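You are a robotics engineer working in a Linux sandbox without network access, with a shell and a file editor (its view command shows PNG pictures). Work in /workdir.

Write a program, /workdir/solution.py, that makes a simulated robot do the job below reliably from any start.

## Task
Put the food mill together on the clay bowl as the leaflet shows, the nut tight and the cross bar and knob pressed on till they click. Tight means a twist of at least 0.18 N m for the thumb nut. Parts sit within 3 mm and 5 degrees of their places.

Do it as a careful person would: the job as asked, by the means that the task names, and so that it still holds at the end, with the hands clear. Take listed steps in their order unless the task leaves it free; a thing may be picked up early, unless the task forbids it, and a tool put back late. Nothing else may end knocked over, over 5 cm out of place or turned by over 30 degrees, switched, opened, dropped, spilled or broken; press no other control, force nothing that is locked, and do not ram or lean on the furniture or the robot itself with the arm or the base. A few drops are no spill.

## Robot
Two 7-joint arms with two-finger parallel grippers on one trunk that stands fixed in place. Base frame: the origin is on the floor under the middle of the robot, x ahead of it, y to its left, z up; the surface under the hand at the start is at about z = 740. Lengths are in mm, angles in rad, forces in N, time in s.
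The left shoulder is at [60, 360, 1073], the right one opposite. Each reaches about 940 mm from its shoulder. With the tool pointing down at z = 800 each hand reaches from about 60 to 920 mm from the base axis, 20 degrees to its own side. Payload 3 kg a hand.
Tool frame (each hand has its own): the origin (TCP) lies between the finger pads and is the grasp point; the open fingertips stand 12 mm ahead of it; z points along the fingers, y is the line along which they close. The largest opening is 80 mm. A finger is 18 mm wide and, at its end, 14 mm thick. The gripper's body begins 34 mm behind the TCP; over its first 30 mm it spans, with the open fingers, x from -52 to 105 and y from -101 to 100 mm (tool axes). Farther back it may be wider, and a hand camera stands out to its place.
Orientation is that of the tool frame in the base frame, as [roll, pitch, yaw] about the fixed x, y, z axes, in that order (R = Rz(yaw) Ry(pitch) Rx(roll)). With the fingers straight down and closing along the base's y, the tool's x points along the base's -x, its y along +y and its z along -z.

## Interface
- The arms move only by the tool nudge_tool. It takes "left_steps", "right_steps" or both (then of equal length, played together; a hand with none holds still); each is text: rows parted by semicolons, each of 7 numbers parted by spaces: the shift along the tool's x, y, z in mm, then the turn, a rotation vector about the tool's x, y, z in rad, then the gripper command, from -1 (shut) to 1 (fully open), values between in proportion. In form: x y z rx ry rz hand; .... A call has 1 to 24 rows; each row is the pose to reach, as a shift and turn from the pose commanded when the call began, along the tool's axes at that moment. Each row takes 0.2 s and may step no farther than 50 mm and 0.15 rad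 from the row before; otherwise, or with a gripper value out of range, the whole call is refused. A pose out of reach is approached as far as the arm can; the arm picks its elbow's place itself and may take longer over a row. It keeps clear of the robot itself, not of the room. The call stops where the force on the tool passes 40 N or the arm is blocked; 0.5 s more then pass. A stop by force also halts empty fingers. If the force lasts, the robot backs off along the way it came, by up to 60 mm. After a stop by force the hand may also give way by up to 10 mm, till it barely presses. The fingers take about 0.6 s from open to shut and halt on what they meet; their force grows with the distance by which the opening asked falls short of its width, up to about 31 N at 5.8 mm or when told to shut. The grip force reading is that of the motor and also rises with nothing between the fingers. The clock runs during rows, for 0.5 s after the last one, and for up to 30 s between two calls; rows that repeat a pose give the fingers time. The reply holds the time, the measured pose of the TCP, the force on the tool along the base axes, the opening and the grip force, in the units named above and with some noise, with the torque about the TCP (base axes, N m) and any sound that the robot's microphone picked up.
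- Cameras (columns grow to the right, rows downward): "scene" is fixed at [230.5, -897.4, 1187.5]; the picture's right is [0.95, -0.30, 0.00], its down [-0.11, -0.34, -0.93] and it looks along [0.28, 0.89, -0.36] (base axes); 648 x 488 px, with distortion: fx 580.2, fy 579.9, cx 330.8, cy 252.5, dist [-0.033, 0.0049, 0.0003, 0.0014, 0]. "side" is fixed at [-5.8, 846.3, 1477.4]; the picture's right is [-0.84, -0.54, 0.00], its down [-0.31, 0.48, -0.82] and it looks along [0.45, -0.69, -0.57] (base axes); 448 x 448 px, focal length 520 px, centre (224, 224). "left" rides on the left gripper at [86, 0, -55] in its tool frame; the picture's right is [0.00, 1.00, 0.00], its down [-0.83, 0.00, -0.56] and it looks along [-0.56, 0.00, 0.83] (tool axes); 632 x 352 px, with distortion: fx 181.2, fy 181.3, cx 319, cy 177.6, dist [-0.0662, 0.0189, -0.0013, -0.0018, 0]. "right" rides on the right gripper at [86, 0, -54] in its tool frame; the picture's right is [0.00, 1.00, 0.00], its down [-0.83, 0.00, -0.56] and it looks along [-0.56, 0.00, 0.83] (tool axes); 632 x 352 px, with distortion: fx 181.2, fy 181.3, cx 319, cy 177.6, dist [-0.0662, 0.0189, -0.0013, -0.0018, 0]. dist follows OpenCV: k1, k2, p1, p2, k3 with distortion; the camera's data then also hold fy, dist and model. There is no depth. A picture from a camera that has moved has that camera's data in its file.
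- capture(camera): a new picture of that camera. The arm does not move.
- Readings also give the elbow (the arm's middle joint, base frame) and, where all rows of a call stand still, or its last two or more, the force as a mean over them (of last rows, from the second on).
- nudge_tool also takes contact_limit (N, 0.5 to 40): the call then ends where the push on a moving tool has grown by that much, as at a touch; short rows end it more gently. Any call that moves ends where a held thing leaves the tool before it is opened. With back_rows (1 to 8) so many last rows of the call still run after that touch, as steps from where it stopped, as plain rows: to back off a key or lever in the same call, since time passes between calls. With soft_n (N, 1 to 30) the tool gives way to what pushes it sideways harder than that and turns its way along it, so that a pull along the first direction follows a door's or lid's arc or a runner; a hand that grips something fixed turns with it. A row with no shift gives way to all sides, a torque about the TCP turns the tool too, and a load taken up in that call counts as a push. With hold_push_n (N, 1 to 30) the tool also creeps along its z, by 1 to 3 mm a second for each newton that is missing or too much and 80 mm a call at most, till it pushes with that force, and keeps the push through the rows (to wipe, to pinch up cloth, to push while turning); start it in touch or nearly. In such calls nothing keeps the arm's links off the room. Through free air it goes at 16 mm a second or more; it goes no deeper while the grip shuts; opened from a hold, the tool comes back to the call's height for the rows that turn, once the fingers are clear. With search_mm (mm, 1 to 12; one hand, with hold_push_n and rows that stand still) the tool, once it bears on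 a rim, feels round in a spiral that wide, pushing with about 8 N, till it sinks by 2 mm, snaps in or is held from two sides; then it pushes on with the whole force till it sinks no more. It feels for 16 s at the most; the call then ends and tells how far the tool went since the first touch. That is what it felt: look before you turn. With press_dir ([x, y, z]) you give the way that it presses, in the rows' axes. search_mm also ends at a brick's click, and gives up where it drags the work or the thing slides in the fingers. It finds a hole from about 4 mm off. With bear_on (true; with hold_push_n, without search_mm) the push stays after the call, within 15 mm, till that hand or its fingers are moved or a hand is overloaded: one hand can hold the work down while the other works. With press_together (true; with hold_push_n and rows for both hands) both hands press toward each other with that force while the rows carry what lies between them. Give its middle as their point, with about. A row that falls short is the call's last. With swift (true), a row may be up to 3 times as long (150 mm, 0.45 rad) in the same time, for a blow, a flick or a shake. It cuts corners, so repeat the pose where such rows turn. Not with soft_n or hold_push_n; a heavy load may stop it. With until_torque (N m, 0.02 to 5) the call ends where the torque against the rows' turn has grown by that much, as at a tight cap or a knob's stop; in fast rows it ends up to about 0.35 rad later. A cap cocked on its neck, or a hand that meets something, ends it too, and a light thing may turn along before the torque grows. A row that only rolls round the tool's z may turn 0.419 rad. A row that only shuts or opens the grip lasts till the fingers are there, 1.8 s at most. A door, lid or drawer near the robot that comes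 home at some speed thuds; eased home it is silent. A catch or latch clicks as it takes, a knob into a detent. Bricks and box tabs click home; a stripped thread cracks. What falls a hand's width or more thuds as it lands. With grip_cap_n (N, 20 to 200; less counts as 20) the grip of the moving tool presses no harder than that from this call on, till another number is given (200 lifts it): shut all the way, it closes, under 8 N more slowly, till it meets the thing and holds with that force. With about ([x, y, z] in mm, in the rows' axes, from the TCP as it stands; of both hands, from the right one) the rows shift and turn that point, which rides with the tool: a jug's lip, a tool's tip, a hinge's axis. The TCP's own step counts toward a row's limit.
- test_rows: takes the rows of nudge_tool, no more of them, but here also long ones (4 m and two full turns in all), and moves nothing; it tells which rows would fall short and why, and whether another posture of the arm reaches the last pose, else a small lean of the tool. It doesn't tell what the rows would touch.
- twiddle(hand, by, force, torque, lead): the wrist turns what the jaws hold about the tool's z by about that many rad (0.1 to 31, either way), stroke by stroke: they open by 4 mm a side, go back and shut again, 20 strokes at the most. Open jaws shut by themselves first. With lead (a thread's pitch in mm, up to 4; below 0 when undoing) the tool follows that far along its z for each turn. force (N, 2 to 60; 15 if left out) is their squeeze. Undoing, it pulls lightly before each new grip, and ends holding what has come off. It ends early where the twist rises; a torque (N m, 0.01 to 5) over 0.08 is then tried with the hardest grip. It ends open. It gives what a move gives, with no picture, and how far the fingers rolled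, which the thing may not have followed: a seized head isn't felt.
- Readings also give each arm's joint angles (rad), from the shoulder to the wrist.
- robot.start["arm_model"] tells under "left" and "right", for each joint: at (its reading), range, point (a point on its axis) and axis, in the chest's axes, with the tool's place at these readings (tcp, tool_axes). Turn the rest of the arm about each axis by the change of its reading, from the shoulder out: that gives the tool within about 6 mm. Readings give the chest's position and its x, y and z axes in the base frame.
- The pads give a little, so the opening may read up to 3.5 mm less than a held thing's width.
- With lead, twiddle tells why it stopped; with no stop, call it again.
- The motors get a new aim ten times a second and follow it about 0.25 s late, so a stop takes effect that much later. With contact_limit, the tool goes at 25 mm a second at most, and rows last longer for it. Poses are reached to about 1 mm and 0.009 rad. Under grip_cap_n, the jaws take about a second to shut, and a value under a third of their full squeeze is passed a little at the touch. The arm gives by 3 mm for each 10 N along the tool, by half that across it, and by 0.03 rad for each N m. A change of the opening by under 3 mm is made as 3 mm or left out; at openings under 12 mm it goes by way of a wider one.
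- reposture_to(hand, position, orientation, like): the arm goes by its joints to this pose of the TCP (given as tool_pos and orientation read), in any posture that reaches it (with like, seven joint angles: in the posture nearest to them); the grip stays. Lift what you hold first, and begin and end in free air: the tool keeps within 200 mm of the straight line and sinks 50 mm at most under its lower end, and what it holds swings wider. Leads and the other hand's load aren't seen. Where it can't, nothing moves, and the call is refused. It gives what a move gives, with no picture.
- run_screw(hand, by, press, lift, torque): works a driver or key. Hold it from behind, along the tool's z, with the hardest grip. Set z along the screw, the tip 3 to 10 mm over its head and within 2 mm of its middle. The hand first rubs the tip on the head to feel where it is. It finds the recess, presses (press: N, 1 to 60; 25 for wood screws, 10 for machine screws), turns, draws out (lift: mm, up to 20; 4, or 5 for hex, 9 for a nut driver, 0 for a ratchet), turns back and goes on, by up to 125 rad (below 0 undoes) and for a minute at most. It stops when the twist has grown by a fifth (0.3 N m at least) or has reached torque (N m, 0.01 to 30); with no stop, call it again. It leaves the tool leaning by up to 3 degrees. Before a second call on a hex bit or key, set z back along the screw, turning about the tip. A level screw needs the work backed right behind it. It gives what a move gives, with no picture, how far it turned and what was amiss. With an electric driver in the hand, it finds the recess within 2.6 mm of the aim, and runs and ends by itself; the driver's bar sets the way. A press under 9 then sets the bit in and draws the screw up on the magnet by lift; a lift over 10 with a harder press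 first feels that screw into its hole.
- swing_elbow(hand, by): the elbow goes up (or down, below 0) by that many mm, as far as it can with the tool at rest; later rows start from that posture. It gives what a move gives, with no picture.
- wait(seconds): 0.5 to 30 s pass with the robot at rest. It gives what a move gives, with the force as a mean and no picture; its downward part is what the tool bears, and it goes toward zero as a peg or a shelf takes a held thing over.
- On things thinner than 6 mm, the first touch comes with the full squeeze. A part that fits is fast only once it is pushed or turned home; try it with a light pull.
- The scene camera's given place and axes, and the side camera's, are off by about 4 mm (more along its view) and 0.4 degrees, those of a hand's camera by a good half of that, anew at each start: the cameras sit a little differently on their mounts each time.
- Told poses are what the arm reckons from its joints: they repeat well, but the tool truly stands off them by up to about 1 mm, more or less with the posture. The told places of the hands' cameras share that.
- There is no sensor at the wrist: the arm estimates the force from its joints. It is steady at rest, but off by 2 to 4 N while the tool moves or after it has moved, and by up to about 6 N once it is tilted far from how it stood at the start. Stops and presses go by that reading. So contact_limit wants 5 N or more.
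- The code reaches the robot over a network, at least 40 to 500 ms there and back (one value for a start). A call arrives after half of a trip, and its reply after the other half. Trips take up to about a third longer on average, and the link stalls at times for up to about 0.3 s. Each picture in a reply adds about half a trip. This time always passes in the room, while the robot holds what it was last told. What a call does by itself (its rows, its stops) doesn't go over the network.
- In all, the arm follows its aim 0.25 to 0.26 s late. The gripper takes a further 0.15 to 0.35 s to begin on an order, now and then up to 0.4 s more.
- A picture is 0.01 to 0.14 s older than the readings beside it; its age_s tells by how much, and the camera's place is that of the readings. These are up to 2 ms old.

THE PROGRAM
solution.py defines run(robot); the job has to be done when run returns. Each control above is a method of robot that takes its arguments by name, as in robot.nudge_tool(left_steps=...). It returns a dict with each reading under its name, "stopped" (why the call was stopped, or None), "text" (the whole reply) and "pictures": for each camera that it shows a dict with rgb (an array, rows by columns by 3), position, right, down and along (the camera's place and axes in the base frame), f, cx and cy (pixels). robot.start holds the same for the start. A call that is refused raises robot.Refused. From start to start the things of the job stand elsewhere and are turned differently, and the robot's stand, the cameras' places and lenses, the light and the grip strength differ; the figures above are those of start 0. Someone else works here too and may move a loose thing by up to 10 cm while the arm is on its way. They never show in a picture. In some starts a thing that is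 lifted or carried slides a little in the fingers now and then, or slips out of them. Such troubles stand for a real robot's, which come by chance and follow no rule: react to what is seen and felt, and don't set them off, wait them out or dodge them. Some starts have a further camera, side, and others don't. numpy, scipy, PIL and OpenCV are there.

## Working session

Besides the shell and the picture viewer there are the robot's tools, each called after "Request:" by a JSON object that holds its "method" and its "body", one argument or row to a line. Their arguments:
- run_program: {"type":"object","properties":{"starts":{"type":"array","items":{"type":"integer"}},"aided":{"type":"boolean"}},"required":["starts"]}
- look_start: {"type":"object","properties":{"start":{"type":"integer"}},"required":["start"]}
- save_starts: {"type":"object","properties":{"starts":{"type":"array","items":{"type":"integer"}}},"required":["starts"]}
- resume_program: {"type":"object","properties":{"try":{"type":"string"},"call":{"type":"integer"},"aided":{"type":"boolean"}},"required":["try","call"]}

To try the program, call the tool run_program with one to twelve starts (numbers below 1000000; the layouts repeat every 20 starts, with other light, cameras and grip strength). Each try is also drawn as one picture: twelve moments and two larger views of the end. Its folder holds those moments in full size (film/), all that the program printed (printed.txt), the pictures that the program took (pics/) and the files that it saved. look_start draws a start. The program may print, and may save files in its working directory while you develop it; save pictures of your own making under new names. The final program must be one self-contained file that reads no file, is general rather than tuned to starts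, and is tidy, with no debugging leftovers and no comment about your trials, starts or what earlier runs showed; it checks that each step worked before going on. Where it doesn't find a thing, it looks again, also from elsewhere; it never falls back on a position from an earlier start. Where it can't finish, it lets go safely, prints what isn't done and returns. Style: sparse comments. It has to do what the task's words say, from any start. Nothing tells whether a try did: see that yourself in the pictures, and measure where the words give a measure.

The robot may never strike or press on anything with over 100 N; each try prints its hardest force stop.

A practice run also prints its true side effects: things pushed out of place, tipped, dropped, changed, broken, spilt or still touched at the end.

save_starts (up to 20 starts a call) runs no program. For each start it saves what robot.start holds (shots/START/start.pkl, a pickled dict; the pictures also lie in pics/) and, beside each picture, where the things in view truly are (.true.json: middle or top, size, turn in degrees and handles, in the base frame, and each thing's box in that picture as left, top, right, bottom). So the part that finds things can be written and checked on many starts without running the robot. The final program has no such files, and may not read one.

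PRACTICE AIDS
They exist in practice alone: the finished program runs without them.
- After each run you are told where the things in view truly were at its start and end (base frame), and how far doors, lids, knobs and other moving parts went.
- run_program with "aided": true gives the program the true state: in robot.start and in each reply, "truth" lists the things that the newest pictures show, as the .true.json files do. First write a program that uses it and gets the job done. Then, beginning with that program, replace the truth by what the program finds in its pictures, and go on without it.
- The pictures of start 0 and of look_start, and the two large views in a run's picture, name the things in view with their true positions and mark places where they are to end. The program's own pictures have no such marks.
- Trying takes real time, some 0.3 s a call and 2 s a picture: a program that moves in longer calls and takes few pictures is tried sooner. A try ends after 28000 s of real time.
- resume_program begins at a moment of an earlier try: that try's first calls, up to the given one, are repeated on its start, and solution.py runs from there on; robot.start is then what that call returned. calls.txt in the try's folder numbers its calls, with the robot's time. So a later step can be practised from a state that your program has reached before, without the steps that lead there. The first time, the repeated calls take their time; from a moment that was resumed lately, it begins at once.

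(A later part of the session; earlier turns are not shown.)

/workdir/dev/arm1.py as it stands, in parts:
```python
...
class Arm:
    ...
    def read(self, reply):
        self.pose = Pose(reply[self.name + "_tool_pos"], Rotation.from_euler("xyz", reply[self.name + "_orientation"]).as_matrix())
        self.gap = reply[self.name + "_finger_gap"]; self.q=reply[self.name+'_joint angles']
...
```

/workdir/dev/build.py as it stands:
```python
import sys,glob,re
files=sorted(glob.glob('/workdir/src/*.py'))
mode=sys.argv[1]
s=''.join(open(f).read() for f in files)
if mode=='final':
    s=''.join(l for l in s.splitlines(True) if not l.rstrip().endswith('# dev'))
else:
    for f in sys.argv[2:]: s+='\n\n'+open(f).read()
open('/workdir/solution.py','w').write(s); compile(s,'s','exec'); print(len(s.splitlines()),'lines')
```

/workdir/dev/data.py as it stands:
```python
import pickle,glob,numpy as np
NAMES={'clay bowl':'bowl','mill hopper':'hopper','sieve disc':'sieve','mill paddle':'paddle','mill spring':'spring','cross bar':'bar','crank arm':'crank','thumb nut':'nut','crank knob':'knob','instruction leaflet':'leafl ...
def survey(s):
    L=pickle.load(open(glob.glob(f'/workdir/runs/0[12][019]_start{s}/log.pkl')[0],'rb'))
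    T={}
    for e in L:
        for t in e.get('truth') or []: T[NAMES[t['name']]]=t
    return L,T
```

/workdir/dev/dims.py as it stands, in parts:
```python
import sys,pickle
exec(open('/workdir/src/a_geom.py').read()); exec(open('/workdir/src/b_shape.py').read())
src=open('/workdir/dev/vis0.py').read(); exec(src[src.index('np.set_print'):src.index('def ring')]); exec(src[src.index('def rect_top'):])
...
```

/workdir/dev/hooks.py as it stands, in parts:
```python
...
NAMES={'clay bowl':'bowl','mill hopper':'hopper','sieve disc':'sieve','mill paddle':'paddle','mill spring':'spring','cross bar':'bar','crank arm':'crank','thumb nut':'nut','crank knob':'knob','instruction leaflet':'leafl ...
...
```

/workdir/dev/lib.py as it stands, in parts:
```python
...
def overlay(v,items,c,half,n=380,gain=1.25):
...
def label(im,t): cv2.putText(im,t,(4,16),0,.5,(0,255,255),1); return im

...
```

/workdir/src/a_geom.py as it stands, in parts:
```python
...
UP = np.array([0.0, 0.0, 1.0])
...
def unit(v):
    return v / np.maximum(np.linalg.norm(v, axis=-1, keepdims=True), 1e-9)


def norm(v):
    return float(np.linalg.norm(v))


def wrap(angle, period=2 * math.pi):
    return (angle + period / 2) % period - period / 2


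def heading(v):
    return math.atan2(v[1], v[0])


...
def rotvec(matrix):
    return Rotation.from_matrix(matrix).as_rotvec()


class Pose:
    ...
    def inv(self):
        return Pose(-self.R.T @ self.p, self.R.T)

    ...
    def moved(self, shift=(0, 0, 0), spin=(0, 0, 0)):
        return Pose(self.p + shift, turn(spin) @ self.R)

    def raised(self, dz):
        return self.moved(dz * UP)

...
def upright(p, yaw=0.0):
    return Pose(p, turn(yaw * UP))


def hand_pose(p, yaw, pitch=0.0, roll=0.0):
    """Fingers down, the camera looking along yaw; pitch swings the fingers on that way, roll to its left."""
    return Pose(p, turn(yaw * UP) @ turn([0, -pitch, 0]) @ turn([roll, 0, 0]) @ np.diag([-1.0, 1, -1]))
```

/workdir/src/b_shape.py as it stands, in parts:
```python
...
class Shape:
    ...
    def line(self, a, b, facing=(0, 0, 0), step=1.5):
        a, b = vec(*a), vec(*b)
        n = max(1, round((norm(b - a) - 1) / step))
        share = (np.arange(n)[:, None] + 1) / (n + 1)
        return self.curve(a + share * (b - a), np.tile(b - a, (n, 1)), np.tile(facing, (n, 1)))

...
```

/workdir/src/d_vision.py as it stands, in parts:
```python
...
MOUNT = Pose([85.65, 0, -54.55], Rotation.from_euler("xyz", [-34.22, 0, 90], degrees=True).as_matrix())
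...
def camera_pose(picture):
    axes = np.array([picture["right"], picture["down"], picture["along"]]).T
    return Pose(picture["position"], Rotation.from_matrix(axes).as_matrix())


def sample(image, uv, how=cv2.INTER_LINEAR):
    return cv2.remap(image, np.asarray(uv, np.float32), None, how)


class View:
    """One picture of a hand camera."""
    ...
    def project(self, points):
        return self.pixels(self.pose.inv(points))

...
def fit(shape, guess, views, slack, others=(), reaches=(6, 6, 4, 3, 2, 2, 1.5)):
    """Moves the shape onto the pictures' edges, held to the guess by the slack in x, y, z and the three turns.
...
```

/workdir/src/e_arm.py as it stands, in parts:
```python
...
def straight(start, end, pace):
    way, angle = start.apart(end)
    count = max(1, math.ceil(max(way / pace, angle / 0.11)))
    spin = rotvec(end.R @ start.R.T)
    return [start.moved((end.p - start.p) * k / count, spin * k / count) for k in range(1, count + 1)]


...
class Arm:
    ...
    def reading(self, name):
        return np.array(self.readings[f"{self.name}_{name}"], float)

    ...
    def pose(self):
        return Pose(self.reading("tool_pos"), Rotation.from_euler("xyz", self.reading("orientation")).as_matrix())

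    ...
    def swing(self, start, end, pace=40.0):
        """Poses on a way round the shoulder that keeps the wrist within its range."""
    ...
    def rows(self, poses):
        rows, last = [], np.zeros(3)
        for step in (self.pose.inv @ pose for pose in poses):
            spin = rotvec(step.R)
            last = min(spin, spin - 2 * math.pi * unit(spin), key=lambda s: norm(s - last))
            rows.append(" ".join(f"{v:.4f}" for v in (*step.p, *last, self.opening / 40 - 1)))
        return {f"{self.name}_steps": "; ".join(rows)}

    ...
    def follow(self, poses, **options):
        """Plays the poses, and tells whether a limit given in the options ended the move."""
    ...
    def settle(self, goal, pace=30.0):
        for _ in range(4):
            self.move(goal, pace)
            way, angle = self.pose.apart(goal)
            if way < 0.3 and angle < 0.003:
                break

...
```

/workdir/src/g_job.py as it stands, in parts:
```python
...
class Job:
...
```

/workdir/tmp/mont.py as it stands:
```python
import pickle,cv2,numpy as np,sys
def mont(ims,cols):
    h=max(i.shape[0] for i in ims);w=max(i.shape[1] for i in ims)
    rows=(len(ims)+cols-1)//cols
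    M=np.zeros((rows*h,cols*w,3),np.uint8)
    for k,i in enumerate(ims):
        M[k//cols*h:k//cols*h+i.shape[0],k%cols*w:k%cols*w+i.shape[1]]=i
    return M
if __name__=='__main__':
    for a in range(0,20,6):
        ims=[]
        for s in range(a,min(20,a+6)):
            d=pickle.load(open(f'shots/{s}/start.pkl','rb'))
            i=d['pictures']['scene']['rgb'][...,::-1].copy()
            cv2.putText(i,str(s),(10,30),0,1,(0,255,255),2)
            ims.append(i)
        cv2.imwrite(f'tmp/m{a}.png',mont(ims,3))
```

View /workdir/runs/023_start12/film.png

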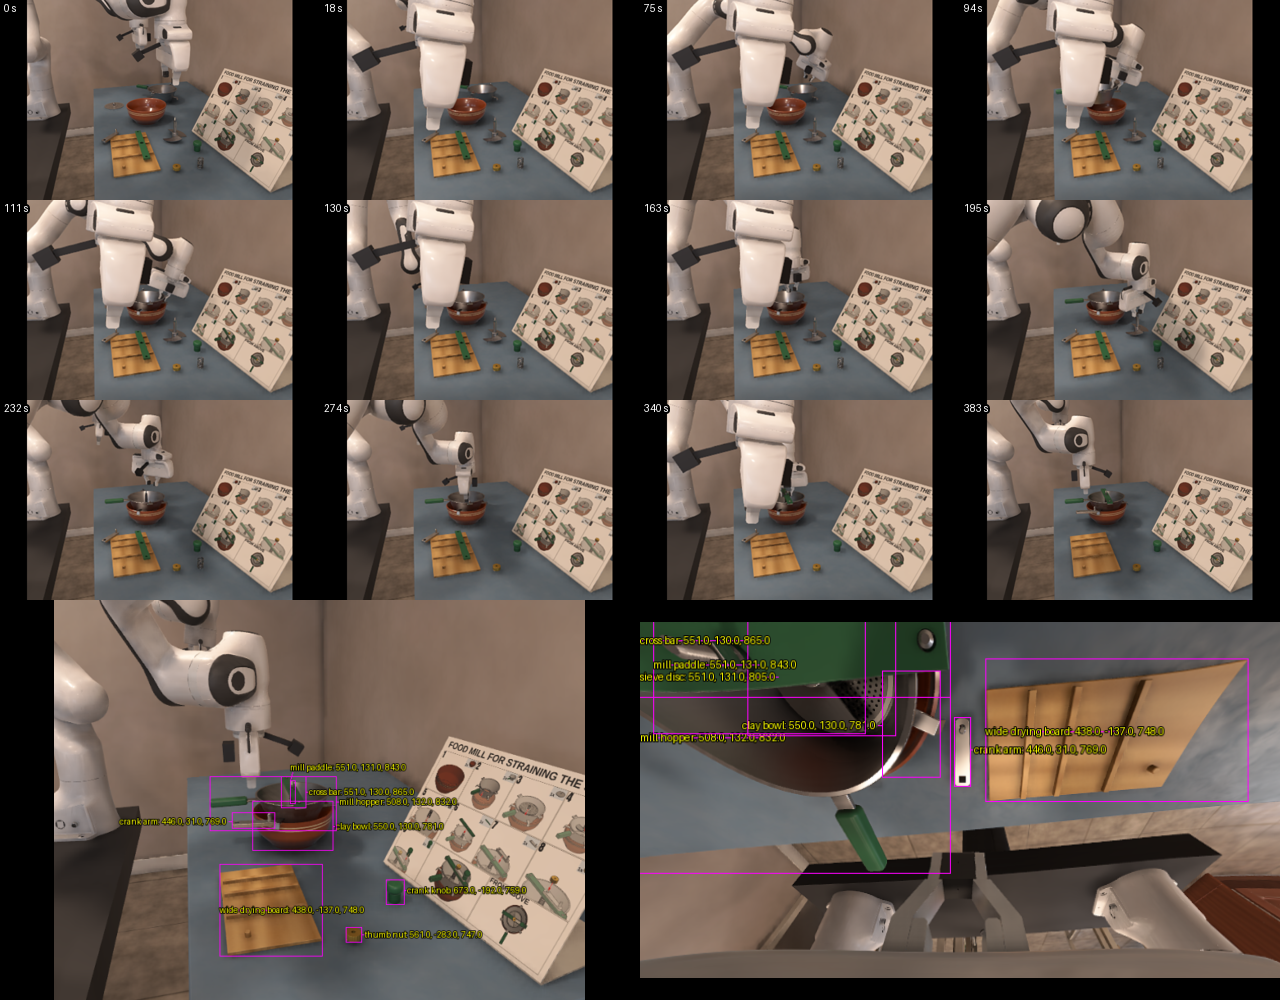

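```bash
cd /workdir && ls runs/023_start12 runs/023_start12/film; tail -5 runs/023_start12/calls.txt | cut -c1-300; grep -n "crank\|C\b" dev/e6.py | head; grep -n "gap 16.8" runs/009*/printed.txt | cut -c1-200 | head -8; sed -n '/grasp bar/,/down bar \[0.50/p' runs/023_start8/log.txt | cut -c1-200
```

```text
runs/023_start12:
calls.txt
film
film.png
log.pkl
log.txt
pics
printed.txt
solution.py

runs/023_start12/film:
00_0s.png
01_18s.png
02_75s.png
03_94s.png
04_111s.png
05_130s.png
06_163s.png
07_195s.png
08_232s.png
09_274s.png
10_340s.png
11_383s.png
219 372.0 s nudge_tool
220 374.6 s nudge_tool
221 376.2 s nudge_tool
222 378.0 s nudge_tool
223 382.5 s nudge_tool
8:        cy=rad(-86.64); P=np.array([269.6,-52,740])+25*lv(cy); pick(R,P+13.5*UP,cy+np.pi,45); R.snap('crank')
10:        R.q_(T+240*UP,down(rad(89))); R.trim(T+(149+13.5+4)*UP); R.snap('crank')
11:        R.go(T+(131+13.5-3)*UP,step=3,contact_limit=6); R.truth('crank arm'); R.snap('crank')
12:        R.go(g=G(40),hold=3); R.q_(B+240*UP); R.truth('crank arm','mill paddle'); R.snap('crank')
16:        R.go(R=down(rad(0)),turn=.3,hold_push_n=5); R.truth('thumb nut','crank arm')
18:            R.show(robot.twiddle(hand='right',by=6.28,force=25,lead=1,torque=.25)); R.truth('thumb nut','crank arm','mill paddle'); R.snap('nut')
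2:right t 239.3 at [270.3 -76.8 753.9] err [ 0.7   0.17 -0.7 ] rerr [-2.67 -5.76 -0.84] F [0.3 0.4 0.5] T [-0.05 -0.05 -0.17] gap 16.8 gf 33.7 []
3:right t 253.4 at [509.6  61.4 885.1] err [ 0.34 -0.    3.6 ] rerr [-3.03 -1.54  1.25] F [-0.4  0.   0.5] T [ 0.1  -0.06 -0.07] gap 16.8 gf 34.3 ["stopped in row 9 (right hand): the force on the tool
 278.3 #189 grasp bar (490.2 -214.5 768.0 y89.9 t-0.2,-0.4)  TRUE(490.0 -215.0 755 y-90 t0)
      .  280.6 #190 r n9 (489.4 -214.0 768.0 y89.8 t-0.0,-0.6) err 1.0 0.004 gap 37.0 F[-0.9, -0.5, -0.8] {'contact_limit': 7} 
      .  281.8 #191 r n2 (489.4 -214.1 768.1 y89.8 t-0.0,-0.6) err 0.1 0.000 gap 23.6 F[-1.1, -0.6, -0.7] {'grip_cap_n': 200} 
      .  283.4 #192 r n5 (489.5 -214.4 792.9 y89.8 t-0.0,-0.6) err 0.4 0.000 gap 23.6 F[-1.5, 0.3, -1.4]  
      .  287.6 #193 r n17 (612.2 38.9 928.4 y89.8 t0.3,-0.1) err 0.5 0.005 gap 23.6 F[-0.8, -0.6, -1.3]  
      .  289.1 #195 r n3 (548.2 39.5 928.2 y90.1 t0.0,-0.2) err 0.4 0.002 gap 23.6 F[-0.3, 0.4, -0.6]  
      .  290.7 #197 r n4 (579.5 39.2 918.7 y90.1 t-0.1,-0.2) err 0.6 0.004 gap 23.6 F[-1.1, 0.6, -1.4]  
 290.7 #198 snug bar 0.77 (0.6 -0.9 13.0 y-0.1 t0.2,-0.1) (0.4 -0.1 13.4 y0.0 t0.2,-0.1) 
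 290.7 #198 slid bar 0.77 (0.6 -0.9 13.0 y-0.1 t0.2,-0.1) (0.3 -0.1 13.5 y0.0 t0.2,-0.2) 
 290.7 #198 mill hopper 0.62 (581.1 39.3 791.8 y89.2 t-0.2,-0.2)  TRUE(580.5 38.0 791 y90 t0)
 290.7 #198 seat bar (581.1 39.3 861.8 y89.2 t0.0,0.0) (581.0 39.6 875.2 y89.2 t0.1,-0.2)  TRUE(580.0 39.0 905 y-90 t0)
      .  291.9 #199 r n1 (580.7 39.5 918.9 y89.3 t0.2,-0.3) err 0.5 0.002 gap 23.6 F[-1.5, 0.4, -1.4]  
      .  292.6 #200 r n1 (581.1 39.5 918.9 y89.3 t0.2,-0.3) err 0.3 0.002 gap 23.6 F[-1.4, 0.4, -1.7]  
      .  293.4 #201 r n1 (581.1 39.9 920.0 y89.3 t0.2,-0.3) err 0.9 0.002 gap 23.6 F[-1.3, 0.3, -1.9]  
      .  294.1 #202 r n1 (581.0 39.8 918.6 y89.3 t0.2,-0.3) err 0.6 0.002 gap 23.6 F[-1.0, -0.1, -1.7]  
      .  294.9 #203 r n1 (581.6 40.1 909.9 y89.3 t0.2,-0.3) err 1.0 0.002 gap 23.6 F[-1.5, 0.8, -1.3]  
      .  295.6 #204 r n1 (580.5 39.1 909.5 y88.8 t-0.1,0.3) err 0.8 0.012 gap 23.6 F[-1.1, 0.7, -0.8]  
      .  296.4 #205 r n1 (580.7 40.0 908.4 y89.3 t0.2,-0.4) err 0.9 0.004 gap 23.6 F[-0.8, 0.5, -1.4]  
      .  297.2 #206 r n1 (582.1 39.2 909.6 y89.3 t0.2,-0.3) err 1.2 0.002 gap 23.6 F[-0.7, 0.9, -2.1]  
      .  301.1 #207 r n20 (581.1 39.4 884.2 y89.3 t0.2,-0.4) err 10.5 0.004 gap 23.6 F[-1.7, 0.5, -0.4] {'contact_limit': 6} ["stopped in row 17 (right hand): the force on the tool changed by as much 
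 301.1 #207 down bar [0 0] 9.00  TRUE(580.0 39.0 905 y-90 t0)
      .  302.9 #208 r n6 (580.3 39.6 909.7 y89.3 t0.2,-0.3) err 1.0 0.002 gap 23.6 F[-0.8, -0.1, -2.2]  
      .  303.6 #209 r n1 (582.5 40.5 908.8 y89.3 t0.2,-0.3) err 1.1 0.002 gap 23.6 F[-0.6, 0.0, -1.2]  
      .  304.4 #210 r n1 (580.8 40.4 908.4 y89.3 t-0.1,0.4) err 1.1 0.011 gap 23.6 F[-1.8, -0.3, -1.5]  
      .  305.2 #211 r n1 (581.3 41.3 909.5 y89.3 t0.2,-0.3) err 0.8 0.002 gap 23.6 F[-1.2, 0.1, -1.0]  
      .  305.9 #212 r n1 (581.9 40.0 909.2 y89.3 t0.2,-0.3) err 0.7 0.002 gap 23.6 F[-1.4, 0.2, -0.5]  
      .  309.9 #213 r n20 (581.4 40.0 884.2 y89.3 t0.2,-0.4) err 10.5 0.004 gap 23.6 F[-1.2, -0.7, -0.5] {'contact_limit': 6} ["stopped in row 17 (right hand): the force on the tool changed by as much
 309.9 #213 down bar [0.50 0.98] 9.00  TRUE(580.0 39.0 905 y-90 t0)
```

```bash
cd /workdir
cat > dev/p2.py <<'E'
def log_call(*a): pass
def note(*a): pass
def run(robot):
    job=Job(robot); arm=job.arms[1]; out=open('log.txt','w')
    G=hand_pose((560,40,930),1.5)
    arm.follow(arm.swing(arm.pose,G.raised(100))); 
    job.arms[0].follow(job.arms[0].swing(job.arms[0].pose,job.arms[0].rest))
    state={'c':None}
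    def go(tag,*poses,**k):
        c=state['c']; rows=[]
        for p in poses:
            s=c.inv@p; rows.append(' '.join('%.4f'%v for v in (*s.p,*rotvec(s.R),1)))
        r=robot.nudge_tool(right_steps='; '.join(rows),**k); arm.readings.update(r); state['c']=poses[-1]; show(tag)
    def show(tag):
        c=state['c']; p=arm.pose
        print('%-14s cmd'%tag,(c.p-G.p).round(1),'err',(p.p-c.p).round(1),(1000*rotvec(p.R@c.R.T)).round(),'q',arm.reading('joint angles'),file=out,flush=True)
    state['c']=arm.pose
    G=state['c'].raised(-100)
    go('down',*straight(state['c'],G,25))
    for i in range(3): arm.readings.update(robot.wait(seconds=1)); show('wait')
    for i in range(2): go('hold',G,G)
    for ax in range(3):
        for v in (.3,.6,.9,1.2,1.5,2.5,1.5,1.2,.9,.6,.3,0,-1,0):
            go('ax%d'%ax,G.moved(v*np.eye(3)[ax]))
    for k in range(3):
        go('up',*straight(G,G.raised(20),10))
        for z in (15,10,5,0): go('dn',*straight(state['c'],G.raised(z),1.8))
    for k in range(3):
        go('up',G.raised(20).moved((5,-5,0)))
        go('diag',G.raised(14),G.raised(12))
        go('dn',*straight(state['c'],G,1.8),contact_limit=6)
E
python3 dev/build.py dev dev/p2.py
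```

```text
1429 lines
```

Request:
{"method": "run_program", "body": {
  "starts": [8],
  "aided": true
}}

```text
start 8: the program crashed; ended at 3 s after 1 calls; force stops 0; side effects: none; picture: runs/024_start8/film.png
truly, at the start (base frame, mm): clay bowl middle [580.0, 38.0, 781.0], turned -82.0 degrees; mill hopper middle [677.0, 359.0, 780.0], turned 159.0 degrees; sieve disc middle [412.0, 270.0, 750.0], turned -91.0 degrees; mill paddle middle [621.0, -184.0, 786.0], turned 19.0 degrees; mill spring middle [346.0, -168.0, 757.0], turned 44.0 degrees; crank arm middle [353.0, 109.0, 753.0], turned -1.0 degrees; cross bar middle [490.0, -215.0, 759.0], turned -90.0 degrees; thumb nut middle [342.0, -286.0, 747.0], turned -114.0 degrees; crank knob middle [570.0, -314.0, 759.0], turned -135.0 degrees; wide drying board middle [450.0, -235.0, 748.0], turned -90.0 degrees; instruction leaflet middle [817.0, -329.0, 873.0], turned -92.0 degrees
truly, at the end (base frame, mm): clay bowl middle [580.0, 38.0, 781.0], turned -82.0 degrees; mill hopper middle [677.0, 359.0, 780.0], turned 159.0 degrees; sieve disc middle [412.0, 270.0, 750.0], turned -91.0 degrees; mill paddle middle [621.0, -184.0, 786.0], turned 19.0 degrees; mill spring middle [346.0, -168.0, 757.0], turned 44.0 degrees; crank arm middle [353.0, 109.0, 753.0], turned -1.0 degrees; cross bar middle [490.0, -215.0, 759.0], turned -90.0 degrees; thumb nut middle [342.0, -286.0, 747.0], turned -114.0 degrees; crank knob middle [570.0, -314.0, 759.0], turned -135.0 degrees; wide drying board middle [450.0, -235.0, 748.0], turned -90.0 degrees
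Traceback (most recent call last):
  File "solution.py", line 1404, in run
    arm.follow(arm.swing(arm.pose,G.raised(100)));
    ~~~~~~~~~~^^^^^^^^^^^^^^^^^^^^^^^^^^^^^^^^^^^
  File "solution.py", line 744, in follow
    raise Trouble(f"the {self.name} arm fell short: {stopped or 'out of reach'}")
<run_path>.Trouble: the right arm fell short: out of reach
```

```bash
cd /workdir && cat runs/024_start8/log.txt | tr -s ' ' | cut -c1-150
```

```text
(no output)
```

```bash
cd /workdir && python3 - <<'E'
s=open('dev/p2.py').read()
s=s.replace("""    arm.follow(arm.swing(arm.pose,G.raised(100))); 
    job.arms[0].follow(job.arms[0].swing(job.arms[0].pose,job.arms[0].rest))
""","""    job.arms[0].follow(job.arms[0].swing(job.arms[0].pose,job.arms[0].rest))
    arm.follow(arm.swing(arm.pose,G.raised(100)))
""")
open('dev/p2.py','w').write(s)
E
python3 dev/build.py dev dev/p2.py
```

```text
1429 lines
```

Request:
{"method": "run_program", "body": {
  "starts": [8],
  "aided": true
}}

```text
start 8: the program ran to its end; ended at 75 s after 74 calls; force stops 0; side effects: none; picture: runs/025_start8/film.png
truly, at the start (base frame, mm): clay bowl middle [580.0, 38.0, 781.0], turned -82.0 degrees; mill hopper middle [677.0, 359.0, 780.0], turned 159.0 degrees; sieve disc middle [412.0, 270.0, 750.0], turned -91.0 degrees; mill paddle middle [621.0, -184.0, 786.0], turned 19.0 degrees; mill spring middle [346.0, -168.0, 757.0], turned 44.0 degrees; crank arm middle [353.0, 109.0, 753.0], turned -1.0 degrees; cross bar middle [490.0, -215.0, 759.0], turned -90.0 degrees; thumb nut middle [342.0, -286.0, 747.0], turned -114.0 degrees; crank knob middle [570.0, -314.0, 759.0], turned -135.0 degrees; wide drying board middle [450.0, -235.0, 748.0], turned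 -90.0 degrees; instruction leaflet middle [817.0, -329.0, 873.0], turned -92.0 degrees
truly, at the end (base frame, mm): clay bowl middle [580.0, 38.0, 781.0], turned -82.0 degrees; mill hopper middle [677.0, 359.0, 780.0], turned 159.0 degrees; sieve disc middle [412.0, 270.0, 750.0], turned -91.0 degrees; mill paddle middle [621.0, -184.0, 786.0], turned 19.0 degrees; mill spring middle [346.0, -168.0, 757.0], turned 44.0 degrees; crank arm middle [353.0, 109.0, 753.0], turned -1.0 degrees; cross bar middle [490.0, -215.0, 759.0], turned -90.0 degrees; thumb nut middle [342.0, -286.0, 747.0], turned -114.0 degrees; crank knob middle [570.0, -314.0, 759.0], turned -135.0 degrees; wide drying board middle [450.0, -235.0, 748.0], turned -90.0 degrees
```

```bash
cd /workdir && cat runs/025_start8/log.txt | tr -s ' ' | cut -c1-150
```

```text
down cmd [0. 0. 0.] err [ 0.3 -0.4 1.1] [-0. 0. -2.] q [ 0.368 0.456 0.337 1.848 -0.192 0.867 -0.705]
wait cmd [0. 0. 0.] err [ 0.3 -0.7 1. ] [-0. 0. -2.] q [ 0.368 0.454 0.337 1.848 -0.192 0.867 -0.705]
wait cmd [0. 0. 0.] err [ 0.3 -0.7 0.9] [-0. 0. -2.] q [ 0.368 0.454 0.337 1.848 -0.192 0.867 -0.705]
wait cmd [0. 0. 0.] err [ 0.3 -0.7 0.9] [-0. 0. -2.] q [ 0.368 0.454 0.337 1.848 -0.192 0.867 -0.705]
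hold cmd [0. 0. 0.] err [ 0.3 -0.7 0.9] [-0. 0. -2.] q [ 0.368 0.454 0.337 1.848 -0.192 0.867 -0.705]
hold cmd [0. 0. 0.] err [ 0.3 -0.7 0.9] [-0. 0. -2.] q [ 0.368 0.454 0.337 1.848 -0.192 0.867 -0.705]
ax0 cmd [0.3 0. 0. ] err [ 0. -0.6 0.9] [-0. 0. -2.] q [ 0.368 0.454 0.337 1.848 -0.192 0.867 -0.705]
ax0 cmd [0.6 0. 0. ] err [-0.3 -0.7 0.9] [-0. 0. -2.] q [ 0.368 0.454 0.337 1.848 -0.192 0.867 -0.705]
ax0 cmd [0.9 0. 0. ] err [-0.6 -0.7 0.9] [-0. 0. -2.] q [ 0.368 0.454 0.337 1.848 -0.192 0.867 -0.705]
ax0 cmd [1.2 0. 0. ] err [ 0.2 -1.4 1.1] [-0. 0. -2.] q [ 0.368 0.456 0.337 1.847 -0.192 0.869 -0.707]
ax0 cmd [1.5 0. 0. ] err [-0.2 -1.3 1.1] [-0. 0. -2.] q [ 0.368 0.456 0.337 1.847 -0.192 0.869 -0.707]
ax0 cmd [2.5 0. 0. ] err [ 0.2 -0.6 1.2] [-0. 0. -2.] q [ 0.368 0.459 0.335 1.841 -0.192 0.871 -0.707]
ax0 cmd [1.5 0. 0. ] err [ 0.4 -0.8 1. ] [ 2. -0. -2.] q [ 0.368 0.457 0.337 1.845 -0.192 0.869 -0.707]
ax0 cmd [1.2 0. 0. ] err [ 0.7 -0.9 0.9] [-0. 0. -2.] q [ 0.368 0.457 0.335 1.845 -0.192 0.869 -0.707]
ax0 cmd [0.9 0. 0. ] err [-0.1 -0.5 1. ] [-0. 0. -2.] q [ 0.368 0.456 0.337 1.847 -0.192 0.869 -0.705]
ax0 cmd [0.6 0. 0. ] err [ 0.3 -0.6 1. ] [-0. 0. -2.] q [ 0.368 0.456 0.337 1.847 -0.192 0.869 -0.705]
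ax0 cmd [0.3 0. 0. ] err [ 0.6 -0.6 1. ] [-0. 0. -2.] q [ 0.368 0.456 0.337 1.847 -0.192 0.869 -0.705]
ax0 cmd [0. 0. 0.] err [0. 0. 1.1] [-0. 0. -2.] q [ 0.37 0.456 0.337 1.848 -0.192 0.867 -0.703]
ax0 cmd [-1. 0. 0.] err [ 0.6 -1. 1.1] [ 2. -0. -2.] q [ 0.368 0.452 0.337 1.854 -0.192 0.866 -0.705]
ax0 cmd [0. 0. 0.] err [-0.4 -1. 1. ] [-0. 0. -2.] q [ 0.368 0.452 0.337 1.854 -0.192 0.866 -0.705]
ax1 cmd [0. 0.3 0. ] err [-0.1 -0.2 1. ] [-0. 0. -2.] q [ 0.37 0.456 0.337 1.848 -0.192 0.867 -0.703]
ax1 cmd [0. 0.6 0. ] err [-0.1 -0.6 1. ] [-0. 0. -2.] q [ 0.37 0.456 0.337 1.848 -0.192 0.867 -0.703]
ax1 cmd [0. 0.9 0. ] err [-0.1 -0.9 1. ] [-0. 0. -2.] q [ 0.37 0.454 0.337 1.848 -0.192 0.867 -0.703]
ax1 cmd [0. 1.2 0. ] err [ 0.2 -0.4 1. ] [-0. 0. -2.] q [ 0.37 0.457 0.337 1.845 -0.194 0.869 -0.702]
ax1 cmd [0. 1.5 0. ] err [ 0.2 -0.7 1. ] [-0. 0. -2.] q [ 0.37 0.457 0.337 1.845 -0.194 0.869 -0.702]
ax1 cmd [0. 2.5 0. ] err [-0.3 -0.3 1. ] [-0. 0. -2.] q [ 0.374 0.459 0.337 1.843 -0.194 0.871 -0.7 ]
ax1 cmd [0. 1.5 0. ] err [ 0.3 -0.8 1.1] [-0. 0. -2.] q [ 0.37 0.457 0.337 1.845 -0.194 0.869 -0.703]
ax1 cmd [0. 1.2 0. ] err [ 0.2 -0.4 1.2] [-0. 0. -2.] q [ 0.37 0.457 0.337 1.845 -0.194 0.869 -0.702]
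ax1 cmd [0. 0.9 0. ] err [ 0. -1. 1.1] [-0. 0. -2.] q [ 0.368 0.454 0.337 1.848 -0.192 0.867 -0.703]
ax1 cmd [0. 0.6 0. ] err [-0.1 -0.7 1.1] [-0. 0. -2.] q [ 0.37 0.454 0.337 1.848 -0.192 0.867 -0.703]
ax1 cmd [0. 0.3 0. ] err [-0.1 -0.4 1. ] [-0. 0. -2.] q [ 0.368 0.456 0.337 1.848 -0.192 0.867 -0.703]
ax1 cmd [0. 0. 0.] err [-0.1 -0.1 1.1] [-0. 0. -2.] q [ 0.37 0.454 0.337 1.848 -0.192 0.867 -0.703]
ax1 cmd [ 0. -1. 0.] err [ 0.3 -0.5 1. ] [ 2. -0. -2.] q [ 0.367 0.454 0.337 1.85 -0.192 0.867 -0.705]
ax1 cmd [0. 0. 0.] err [ 0.3 -1.4 1. ] [-0. 0. -2.] q [ 0.367 0.454 0.337 1.85 -0.192 0.867 -0.705]
ax2 cmd [0. 0. 0.3] err [ 0.3 -1.4 0.7] [-0. 0. -2.] q [ 0.367 0.454 0.337 1.85 -0.192 0.867 -0.705]
ax2 cmd [0. 0. 0.6] err [ 0.3 -1.4 0.4] [-0. 0. -2.] q [ 0.367 0.454 0.337 1.85 -0.192 0.867 -0.705]
ax2 cmd [0. 0. 0.9] err [ 0.4 -0.9 1.1] [-0. 0. -2.] q [ 0.368 0.454 0.337 1.85 -0.192 0.869 -0.705]
ax2 cmd [0. 0. 1.2] err [ 0.4 -1. 0.6] [-0. 0. -2.] q [ 0.368 0.454 0.337 1.85 -0.192 0.869 -0.705]
ax2 cmd [0. 0. 1.5] err [ 0.3 -0.9 1. ] [-0. 0. -2.] q [ 0.367 0.452 0.337 1.848 -0.19 0.871 -0.705]
ax2 cmd [0. 0. 2.5] err [ 0.2 -0.9 1. ] [-0. 0. -2.] q [ 0.367 0.45 0.339 1.848 -0.19 0.873 -0.705]
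ax2 cmd [0. 0. 1.5] err [ 0.2 -1. 1.2] [-0. 0. -2.] q [ 0.368 0.452 0.337 1.848 -0.19 0.871 -0.705]
ax2 cmd [0. 0. 1.2] err [ 0.2 -1. 1.5] [-0. 0. -2.] q [ 0.367 0.452 0.337 1.848 -0.19 0.871 -0.705]
ax2 cmd [0. 0. 0.9] err [ 0.2 -0.8 0.8] [-0. 0. -2.] q [ 0.368 0.454 0.337 1.85 -0.192 0.869 -0.705]
ax2 cmd [0. 0. 0.6] err [ 0.2 -0.8 1.2] [-0. 0. -2.] q [ 0.368 0.454 0.337 1.85 -0.192 0.869 -0.705]
ax2 cmd [0. 0. 0.3] err [ 0.2 -0.8 1.5] [-0. 0. -2.] q [ 0.368 0.454 0.337 1.85 -0.192 0.869 -0.705]
ax2 cmd [0. 0. 0.] err [ 0.5 -0.8 0.3] [-0. 0. -2.] q [ 0.368 0.456 0.337 1.85 -0.192 0.867 -0.705]
ax2 cmd [ 0. 0. -1.] err [ 0.3 -0.8 0.4] [-0. 0. -2.] q [ 0.368 0.457 0.337 1.85 -0.194 0.866 -0.703]
ax2 cmd [0. 0. 0.] err [ 0.2 -0.8 0.9] [-0. 0. -2.] q [ 0.368 0.454 0.337 1.85 -0.192 0.867 -0.705]
up cmd [ 0. 0. 20.] err [-0.2 -0.9 1. ] [ 2. -0. -2.] q [ 0.361 0.422 0.346 1.841 -0.178 0.906 -0.712]
dn cmd [ 0. 0. 15.] err [ 0. -0.7 0.9] [-0. 0. -2.] q [ 0.365 0.433 0.344 1.841 -0.183 0.897 -0.71 ]
dn cmd [ 0. 0. 10.] err [ 0. -0.7 0.8] [-0. 0. -2.] q [ 0.365 0.44 0.342 1.845 -0.185 0.887 -0.709]
dn cmd [0. 0. 5.] err [ 0. -0.5 1.1] [-0. 0. -2.] q [ 0.367 0.447 0.34 1.847 -0.188 0.878 -0.707]
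dn cmd [0. 0. 0.] err [ 0.3 -0.7 1.3] [-0. 0. -2.] q [ 0.368 0.454 0.339 1.848 -0.192 0.869 -0.703]
up cmd [ 0. 0. 20.] err [ 0. -0.7 0.5] [ 2. -0. -2.] q [ 0.361 0.424 0.346 1.84 -0.18 0.906 -0.712]
dn cmd [ 0. 0. 15.] err [ 0.1 -0.7 0.9] [-0. 0. -2.] q [ 0.363 0.431 0.344 1.841 -0.183 0.897 -0.71 ]
dn cmd [ 0. 0. 10.] err [-0.2 -0.8 0.6] [-0. 0. -2.] q [ 0.365 0.44 0.342 1.845 -0.187 0.887 -0.709]
dn cmd [0. 0. 5.] err [ 0.1 -0.6 1.1] [-0. 0. -2.] q [ 0.365 0.447 0.34 1.847 -0.19 0.878 -0.707]
dn cmd [0. 0. 0.] err [ 0.2 -0.6 1. ] [-0. 0. -2.] q [ 0.367 0.454 0.339 1.848 -0.194 0.867 -0.703]
up cmd [ 0. 0. 20.] err [ 0.1 -0.7 1.1] [ 2. -0. -2.] q [ 0.361 0.424 0.347 1.84 -0.18 0.906 -0.712]
dn cmd [ 0. 0. 15.] err [ 0.1 -0.7 0.6] [-0. 0. -2.] q [ 0.363 0.433 0.344 1.841 -0.183 0.897 -0.71 ]
dn cmd [ 0. 0. 10.] err [ 0.2 -0.8 0.9] [-0. 0. -2.] q [ 0.363 0.44 0.344 1.845 -0.187 0.888 -0.709]
dn cmd [0. 0. 5.] err [ 0.4 -0.5 1.4] [-0. 0. -2.] q [ 0.365 0.447 0.34 1.847 -0.19 0.878 -0.707]
dn cmd [0. 0. 0.] err [ 0.6 -0.7 0.8] [-0. 0. -2.] q [ 0.367 0.456 0.339 1.848 -0.194 0.867 -0.703]
up cmd [ 5. -5. 20.] err [-0.4 -0.4 0.5] [ 2. -0. -2.] q [ 0.353 0.426 0.346 1.836 -0.178 0.906 -0.724]
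diag cmd [ 0. 0. 12.] err [ 0. -0.7 0.5] [-0. 0. -2.] q [ 0.363 0.438 0.344 1.843 -0.187 0.89 -0.709]
dn cmd [0. 0. 0.] err [ 0.3 -0.4 0.8] [-0. 0. -2.] q [ 0.367 0.456 0.34 1.848 -0.194 0.869 -0.703]
up cmd [ 5. -5. 20.] err [-0.1 -0.7 0.6] [ 2. -0. -2.] q [ 0.351 0.428 0.346 1.834 -0.18 0.908 -0.724]
diag cmd [ 0. 0. 12.] err [ 0.6 -0.6 0.8] [-0. 0. -2.] q [ 0.361 0.438 0.346 1.841 -0.187 0.892 -0.709]
dn cmd [0. 0. 0.] err [ 0.7 -0.5 1.3] [-0. 0. -2.] q [ 0.365 0.456 0.34 1.847 -0.194 0.869 -0.703]
up cmd [ 5. -5. 20.] err [ 0.4 -0.8 1.4] [ 2. -0. -2.] q [ 0.351 0.426 0.346 1.834 -0.18 0.908 -0.724]
diag cmd [ 0. 0. 12.] err [-0.2 -0.7 0.8] [-0. 0. -2.] q [ 0.361 0.438 0.346 1.843 -0.187 0.892 -0.707]
dn cmd [0. 0. 0.] err [ 0.3 -0.3 1. ] [-0. 0. -2.] q [ 0.365 0.456 0.342 1.848 -0.195 0.869 -0.702]
```

```bash
cd /workdir
cat >> dev/lib.py <<'E'
def run_views(run):
    L=pickle.load(open(f'/workdir/runs/{run}/log.pkl','rb')); cal=L[-1]['arms']; out=[]
    for e in L:
        if e['tag']!='pic': continue
        m,b,t=cal[e['cam']]
        class Lazy(dict):
            def __missing__(s,k,e=e,m=m,b=b,t=t):
                s['v']=View(e['pic'],(camera_pose(e['pic'])@MOUNT.inv).moved(-b),Pose(m,MOUNT.R),e['gap'],t); return s['v']
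        d=Lazy(e); d['T']={NAMES[t['name']]:t for t in e.get('truth') or []}; out.append(d)
    return out
E
cat > tmp/a.py <<'E'
exec(open('dev/lib.py').read())
ims=[]
for run,ns in (('023_start16',(138,142,156,172)),('023_start8',(143,147,161,177)),('023_start12',(140,144,158,168))):
    P={e['n']:e for e in run_views(run)}
    for n in ns:
        e=P[n]; c=e['T']['spring']['centre']; ims.append(label(overlay(e['v'],[],c,30,n=320,gain=1.6),f'{run} {n}'))
cv2.imwrite('tmp/a.png',np.vstack([np.hstack(ims[i:i+4]) for i in (0,4,8)]))
E
python3 tmp/a.py
```

```text
(no output)
```

View /workdir/tmp/a.png

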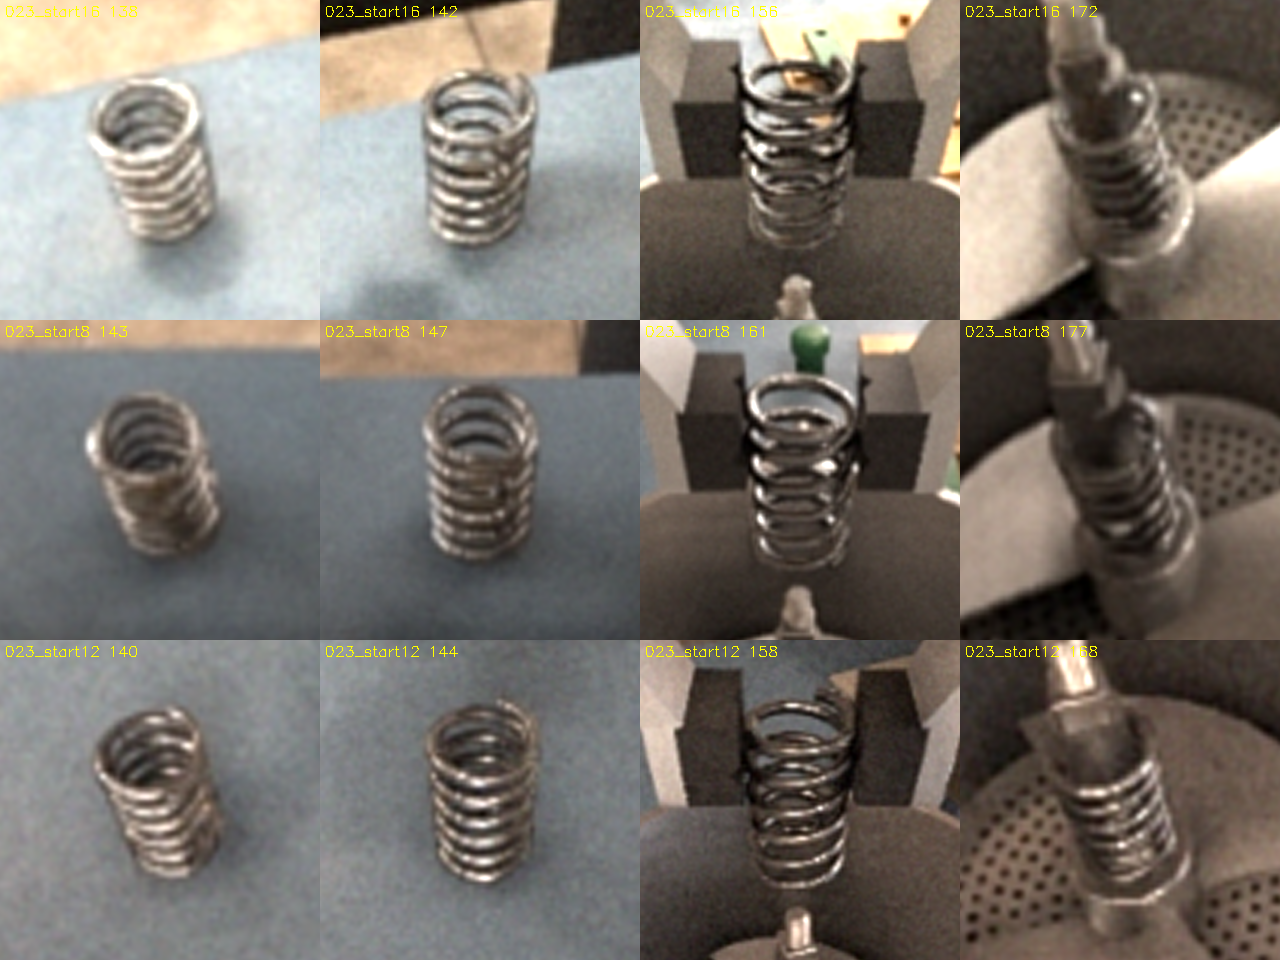

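```bash
cd /workdir && python3 - <<'E'
s=open('src/b_shape.py').read()
s+='''

class Coil(Shape):
    """A wound wire."""

    def __init__(self, r, wire, height, turns):
        super().__init__()
        a = np.linspace(0, 2 * math.pi * turns, round(30 * abs(turns)))
        self.wire = wire
        self.core = np.c_[r * np.cos(a), r * np.sin(a), np.linspace(wire, height - wire, len(a))]
        self.along = unit(np.gradient(self.core, axis=0))

    def edges(self, eye):
        across = self.wire * unit(np.cross(self.along, self.core - eye))
        points = np.vstack([self.core + across, self.core - across])
        rays, cores = points - eye, self.core - eye
        depth = unit(rays) @ cores.T
        nearer = depth < np.linalg.norm(rays, axis=1)[:, None] - 4
        hidden = (nearer & ((cores ** 2).sum(1) - depth ** 2 < (self.wire + 0.5) ** 2)).any(1)
        return points, np.vstack([self.along] * 2), ~hidden
'''
# keep helpers after classes
open('src/b_shape.py','w').write(s)
E
cat > tmp/a.py <<'E'
exec(open('dev/lib.py').read())
D=[]
for run,ns in (('023_start16',(138,140,142)),('023_start8',(143,145,147)),('023_start12',(140,142,144))):
    P={e['n']:e for e in run_views(run)}
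    D.append(([P[n]['v'] for n in ns],P[ns[0]]['T']['spring']))
for turns in (4.5,5,5.5,6,-4.5,-5,-5.5,-6):
    sh=Coil(8.6,1.1,35,turns); out=[]
    for V,t in D:
        f=[fit(sh,upright((*t['centre'][:2],740),y),V,(1,1,.3,.003,.003,.3),reaches=(3,2,2,1.5)) for y in np.arange(8)*np.pi/4]
        p,s=max(f,key=lambda x:x[1]); out.append('%.2f %s dyaw %.0f|'%(s,(p.p[:2]-t['centre'][:2]).round(1),np.degrees(wrap(p.yaw-np.radians(t['yaw'])))))
    print(turns,*out)
E
python3 tmp/a.py
```

```text
4.5 0.40 [-0.4  0. ] dyaw 59| 0.36 [0.7 0.1] dyaw 139| 0.36 [1.1 0.3] dyaw 34|
5 0.44 [-0.8 -0.2] dyaw -73| 0.35 [ 0.3 -0. ] dyaw 86| 0.38 [0.7 0.3] dyaw 168|
5.5 0.43 [-0.1 -0.6] dyaw 107| 0.37 [ 0.1 -0.2] dyaw 132| 0.38 [1.  0.3] dyaw 77|
6 0.41 [-0.1 -0.6] dyaw -72| 0.37 [ 0.4 -0.2] dyaw 2| 0.36 [0.9 0.2] dyaw -102|
-4.5 0.38 [-0.3 -0.7] dyaw 59| 0.36 [ 0.7 -0.1] dyaw 134| 0.35 [ 0.8 -0. ] dyaw -146|
-5 0.39 [-0.3 -0.9] dyaw -165| 0.35 [ 0.4 -0.2] dyaw -126| 0.35 [0.7 0.4] dyaw 176|
-5.5 0.40 [-0.1 -0.7] dyaw -31| 0.38 [ 0.3 -0.1] dyaw 6| 0.36 [0.7 0.3] dyaw -48|
-6 0.41 [ 0.2 -0.3] dyaw 60| 0.39 [ 0.7 -0.1] dyaw -175| 0.35 [0.6 0.3] dyaw 133|
```

```bash
cd /workdir && cat > tmp/a.py <<'E'
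exec(open('dev/lib.py').read())
ims=[]
for run,ns in (('023_start16',(142,156)),('023_start8',(147,161)),('023_start12',(144,158))):
    P={e['n']:e for e in run_views(run)}
    for n in ns:
        e=P[n]; c=e['T']['spring']['centre']; v=e['v']
        # vertical plane view through the spring's axis
        d=unit((v.pose.p-c)*(1,1,0)); r=np.cross(UP,d)
        u,z=np.meshgrid(np.linspace(-16,16,320),np.linspace(36,-36,720))
        W=np.array(c)+u[...,None]*r+z[...,None]*UP
        im=np.clip(sample(v.rgb,v.project(W),cv2.INTER_LANCZOS4)*1.6,0,255).astype(np.uint8)[...,::-1].copy()
        for k in range(-30,31,5): cv2.line(im,(0,360-10*k),(12,360-10*k),(0,255,255),1)
        el=np.degrees(np.arcsin(unit(v.pose.p-c)[2]))
        ims.append(label(im,'el %.0f yaw-az %.0f'%(el,np.degrees(wrap(np.radians(e['T']['spring']['yaw'])-heading(d))))))
cv2.imwrite('tmp/a.png',np.hstack(ims))
E
python3 tmp/a.py
```

```text
(no output)
```

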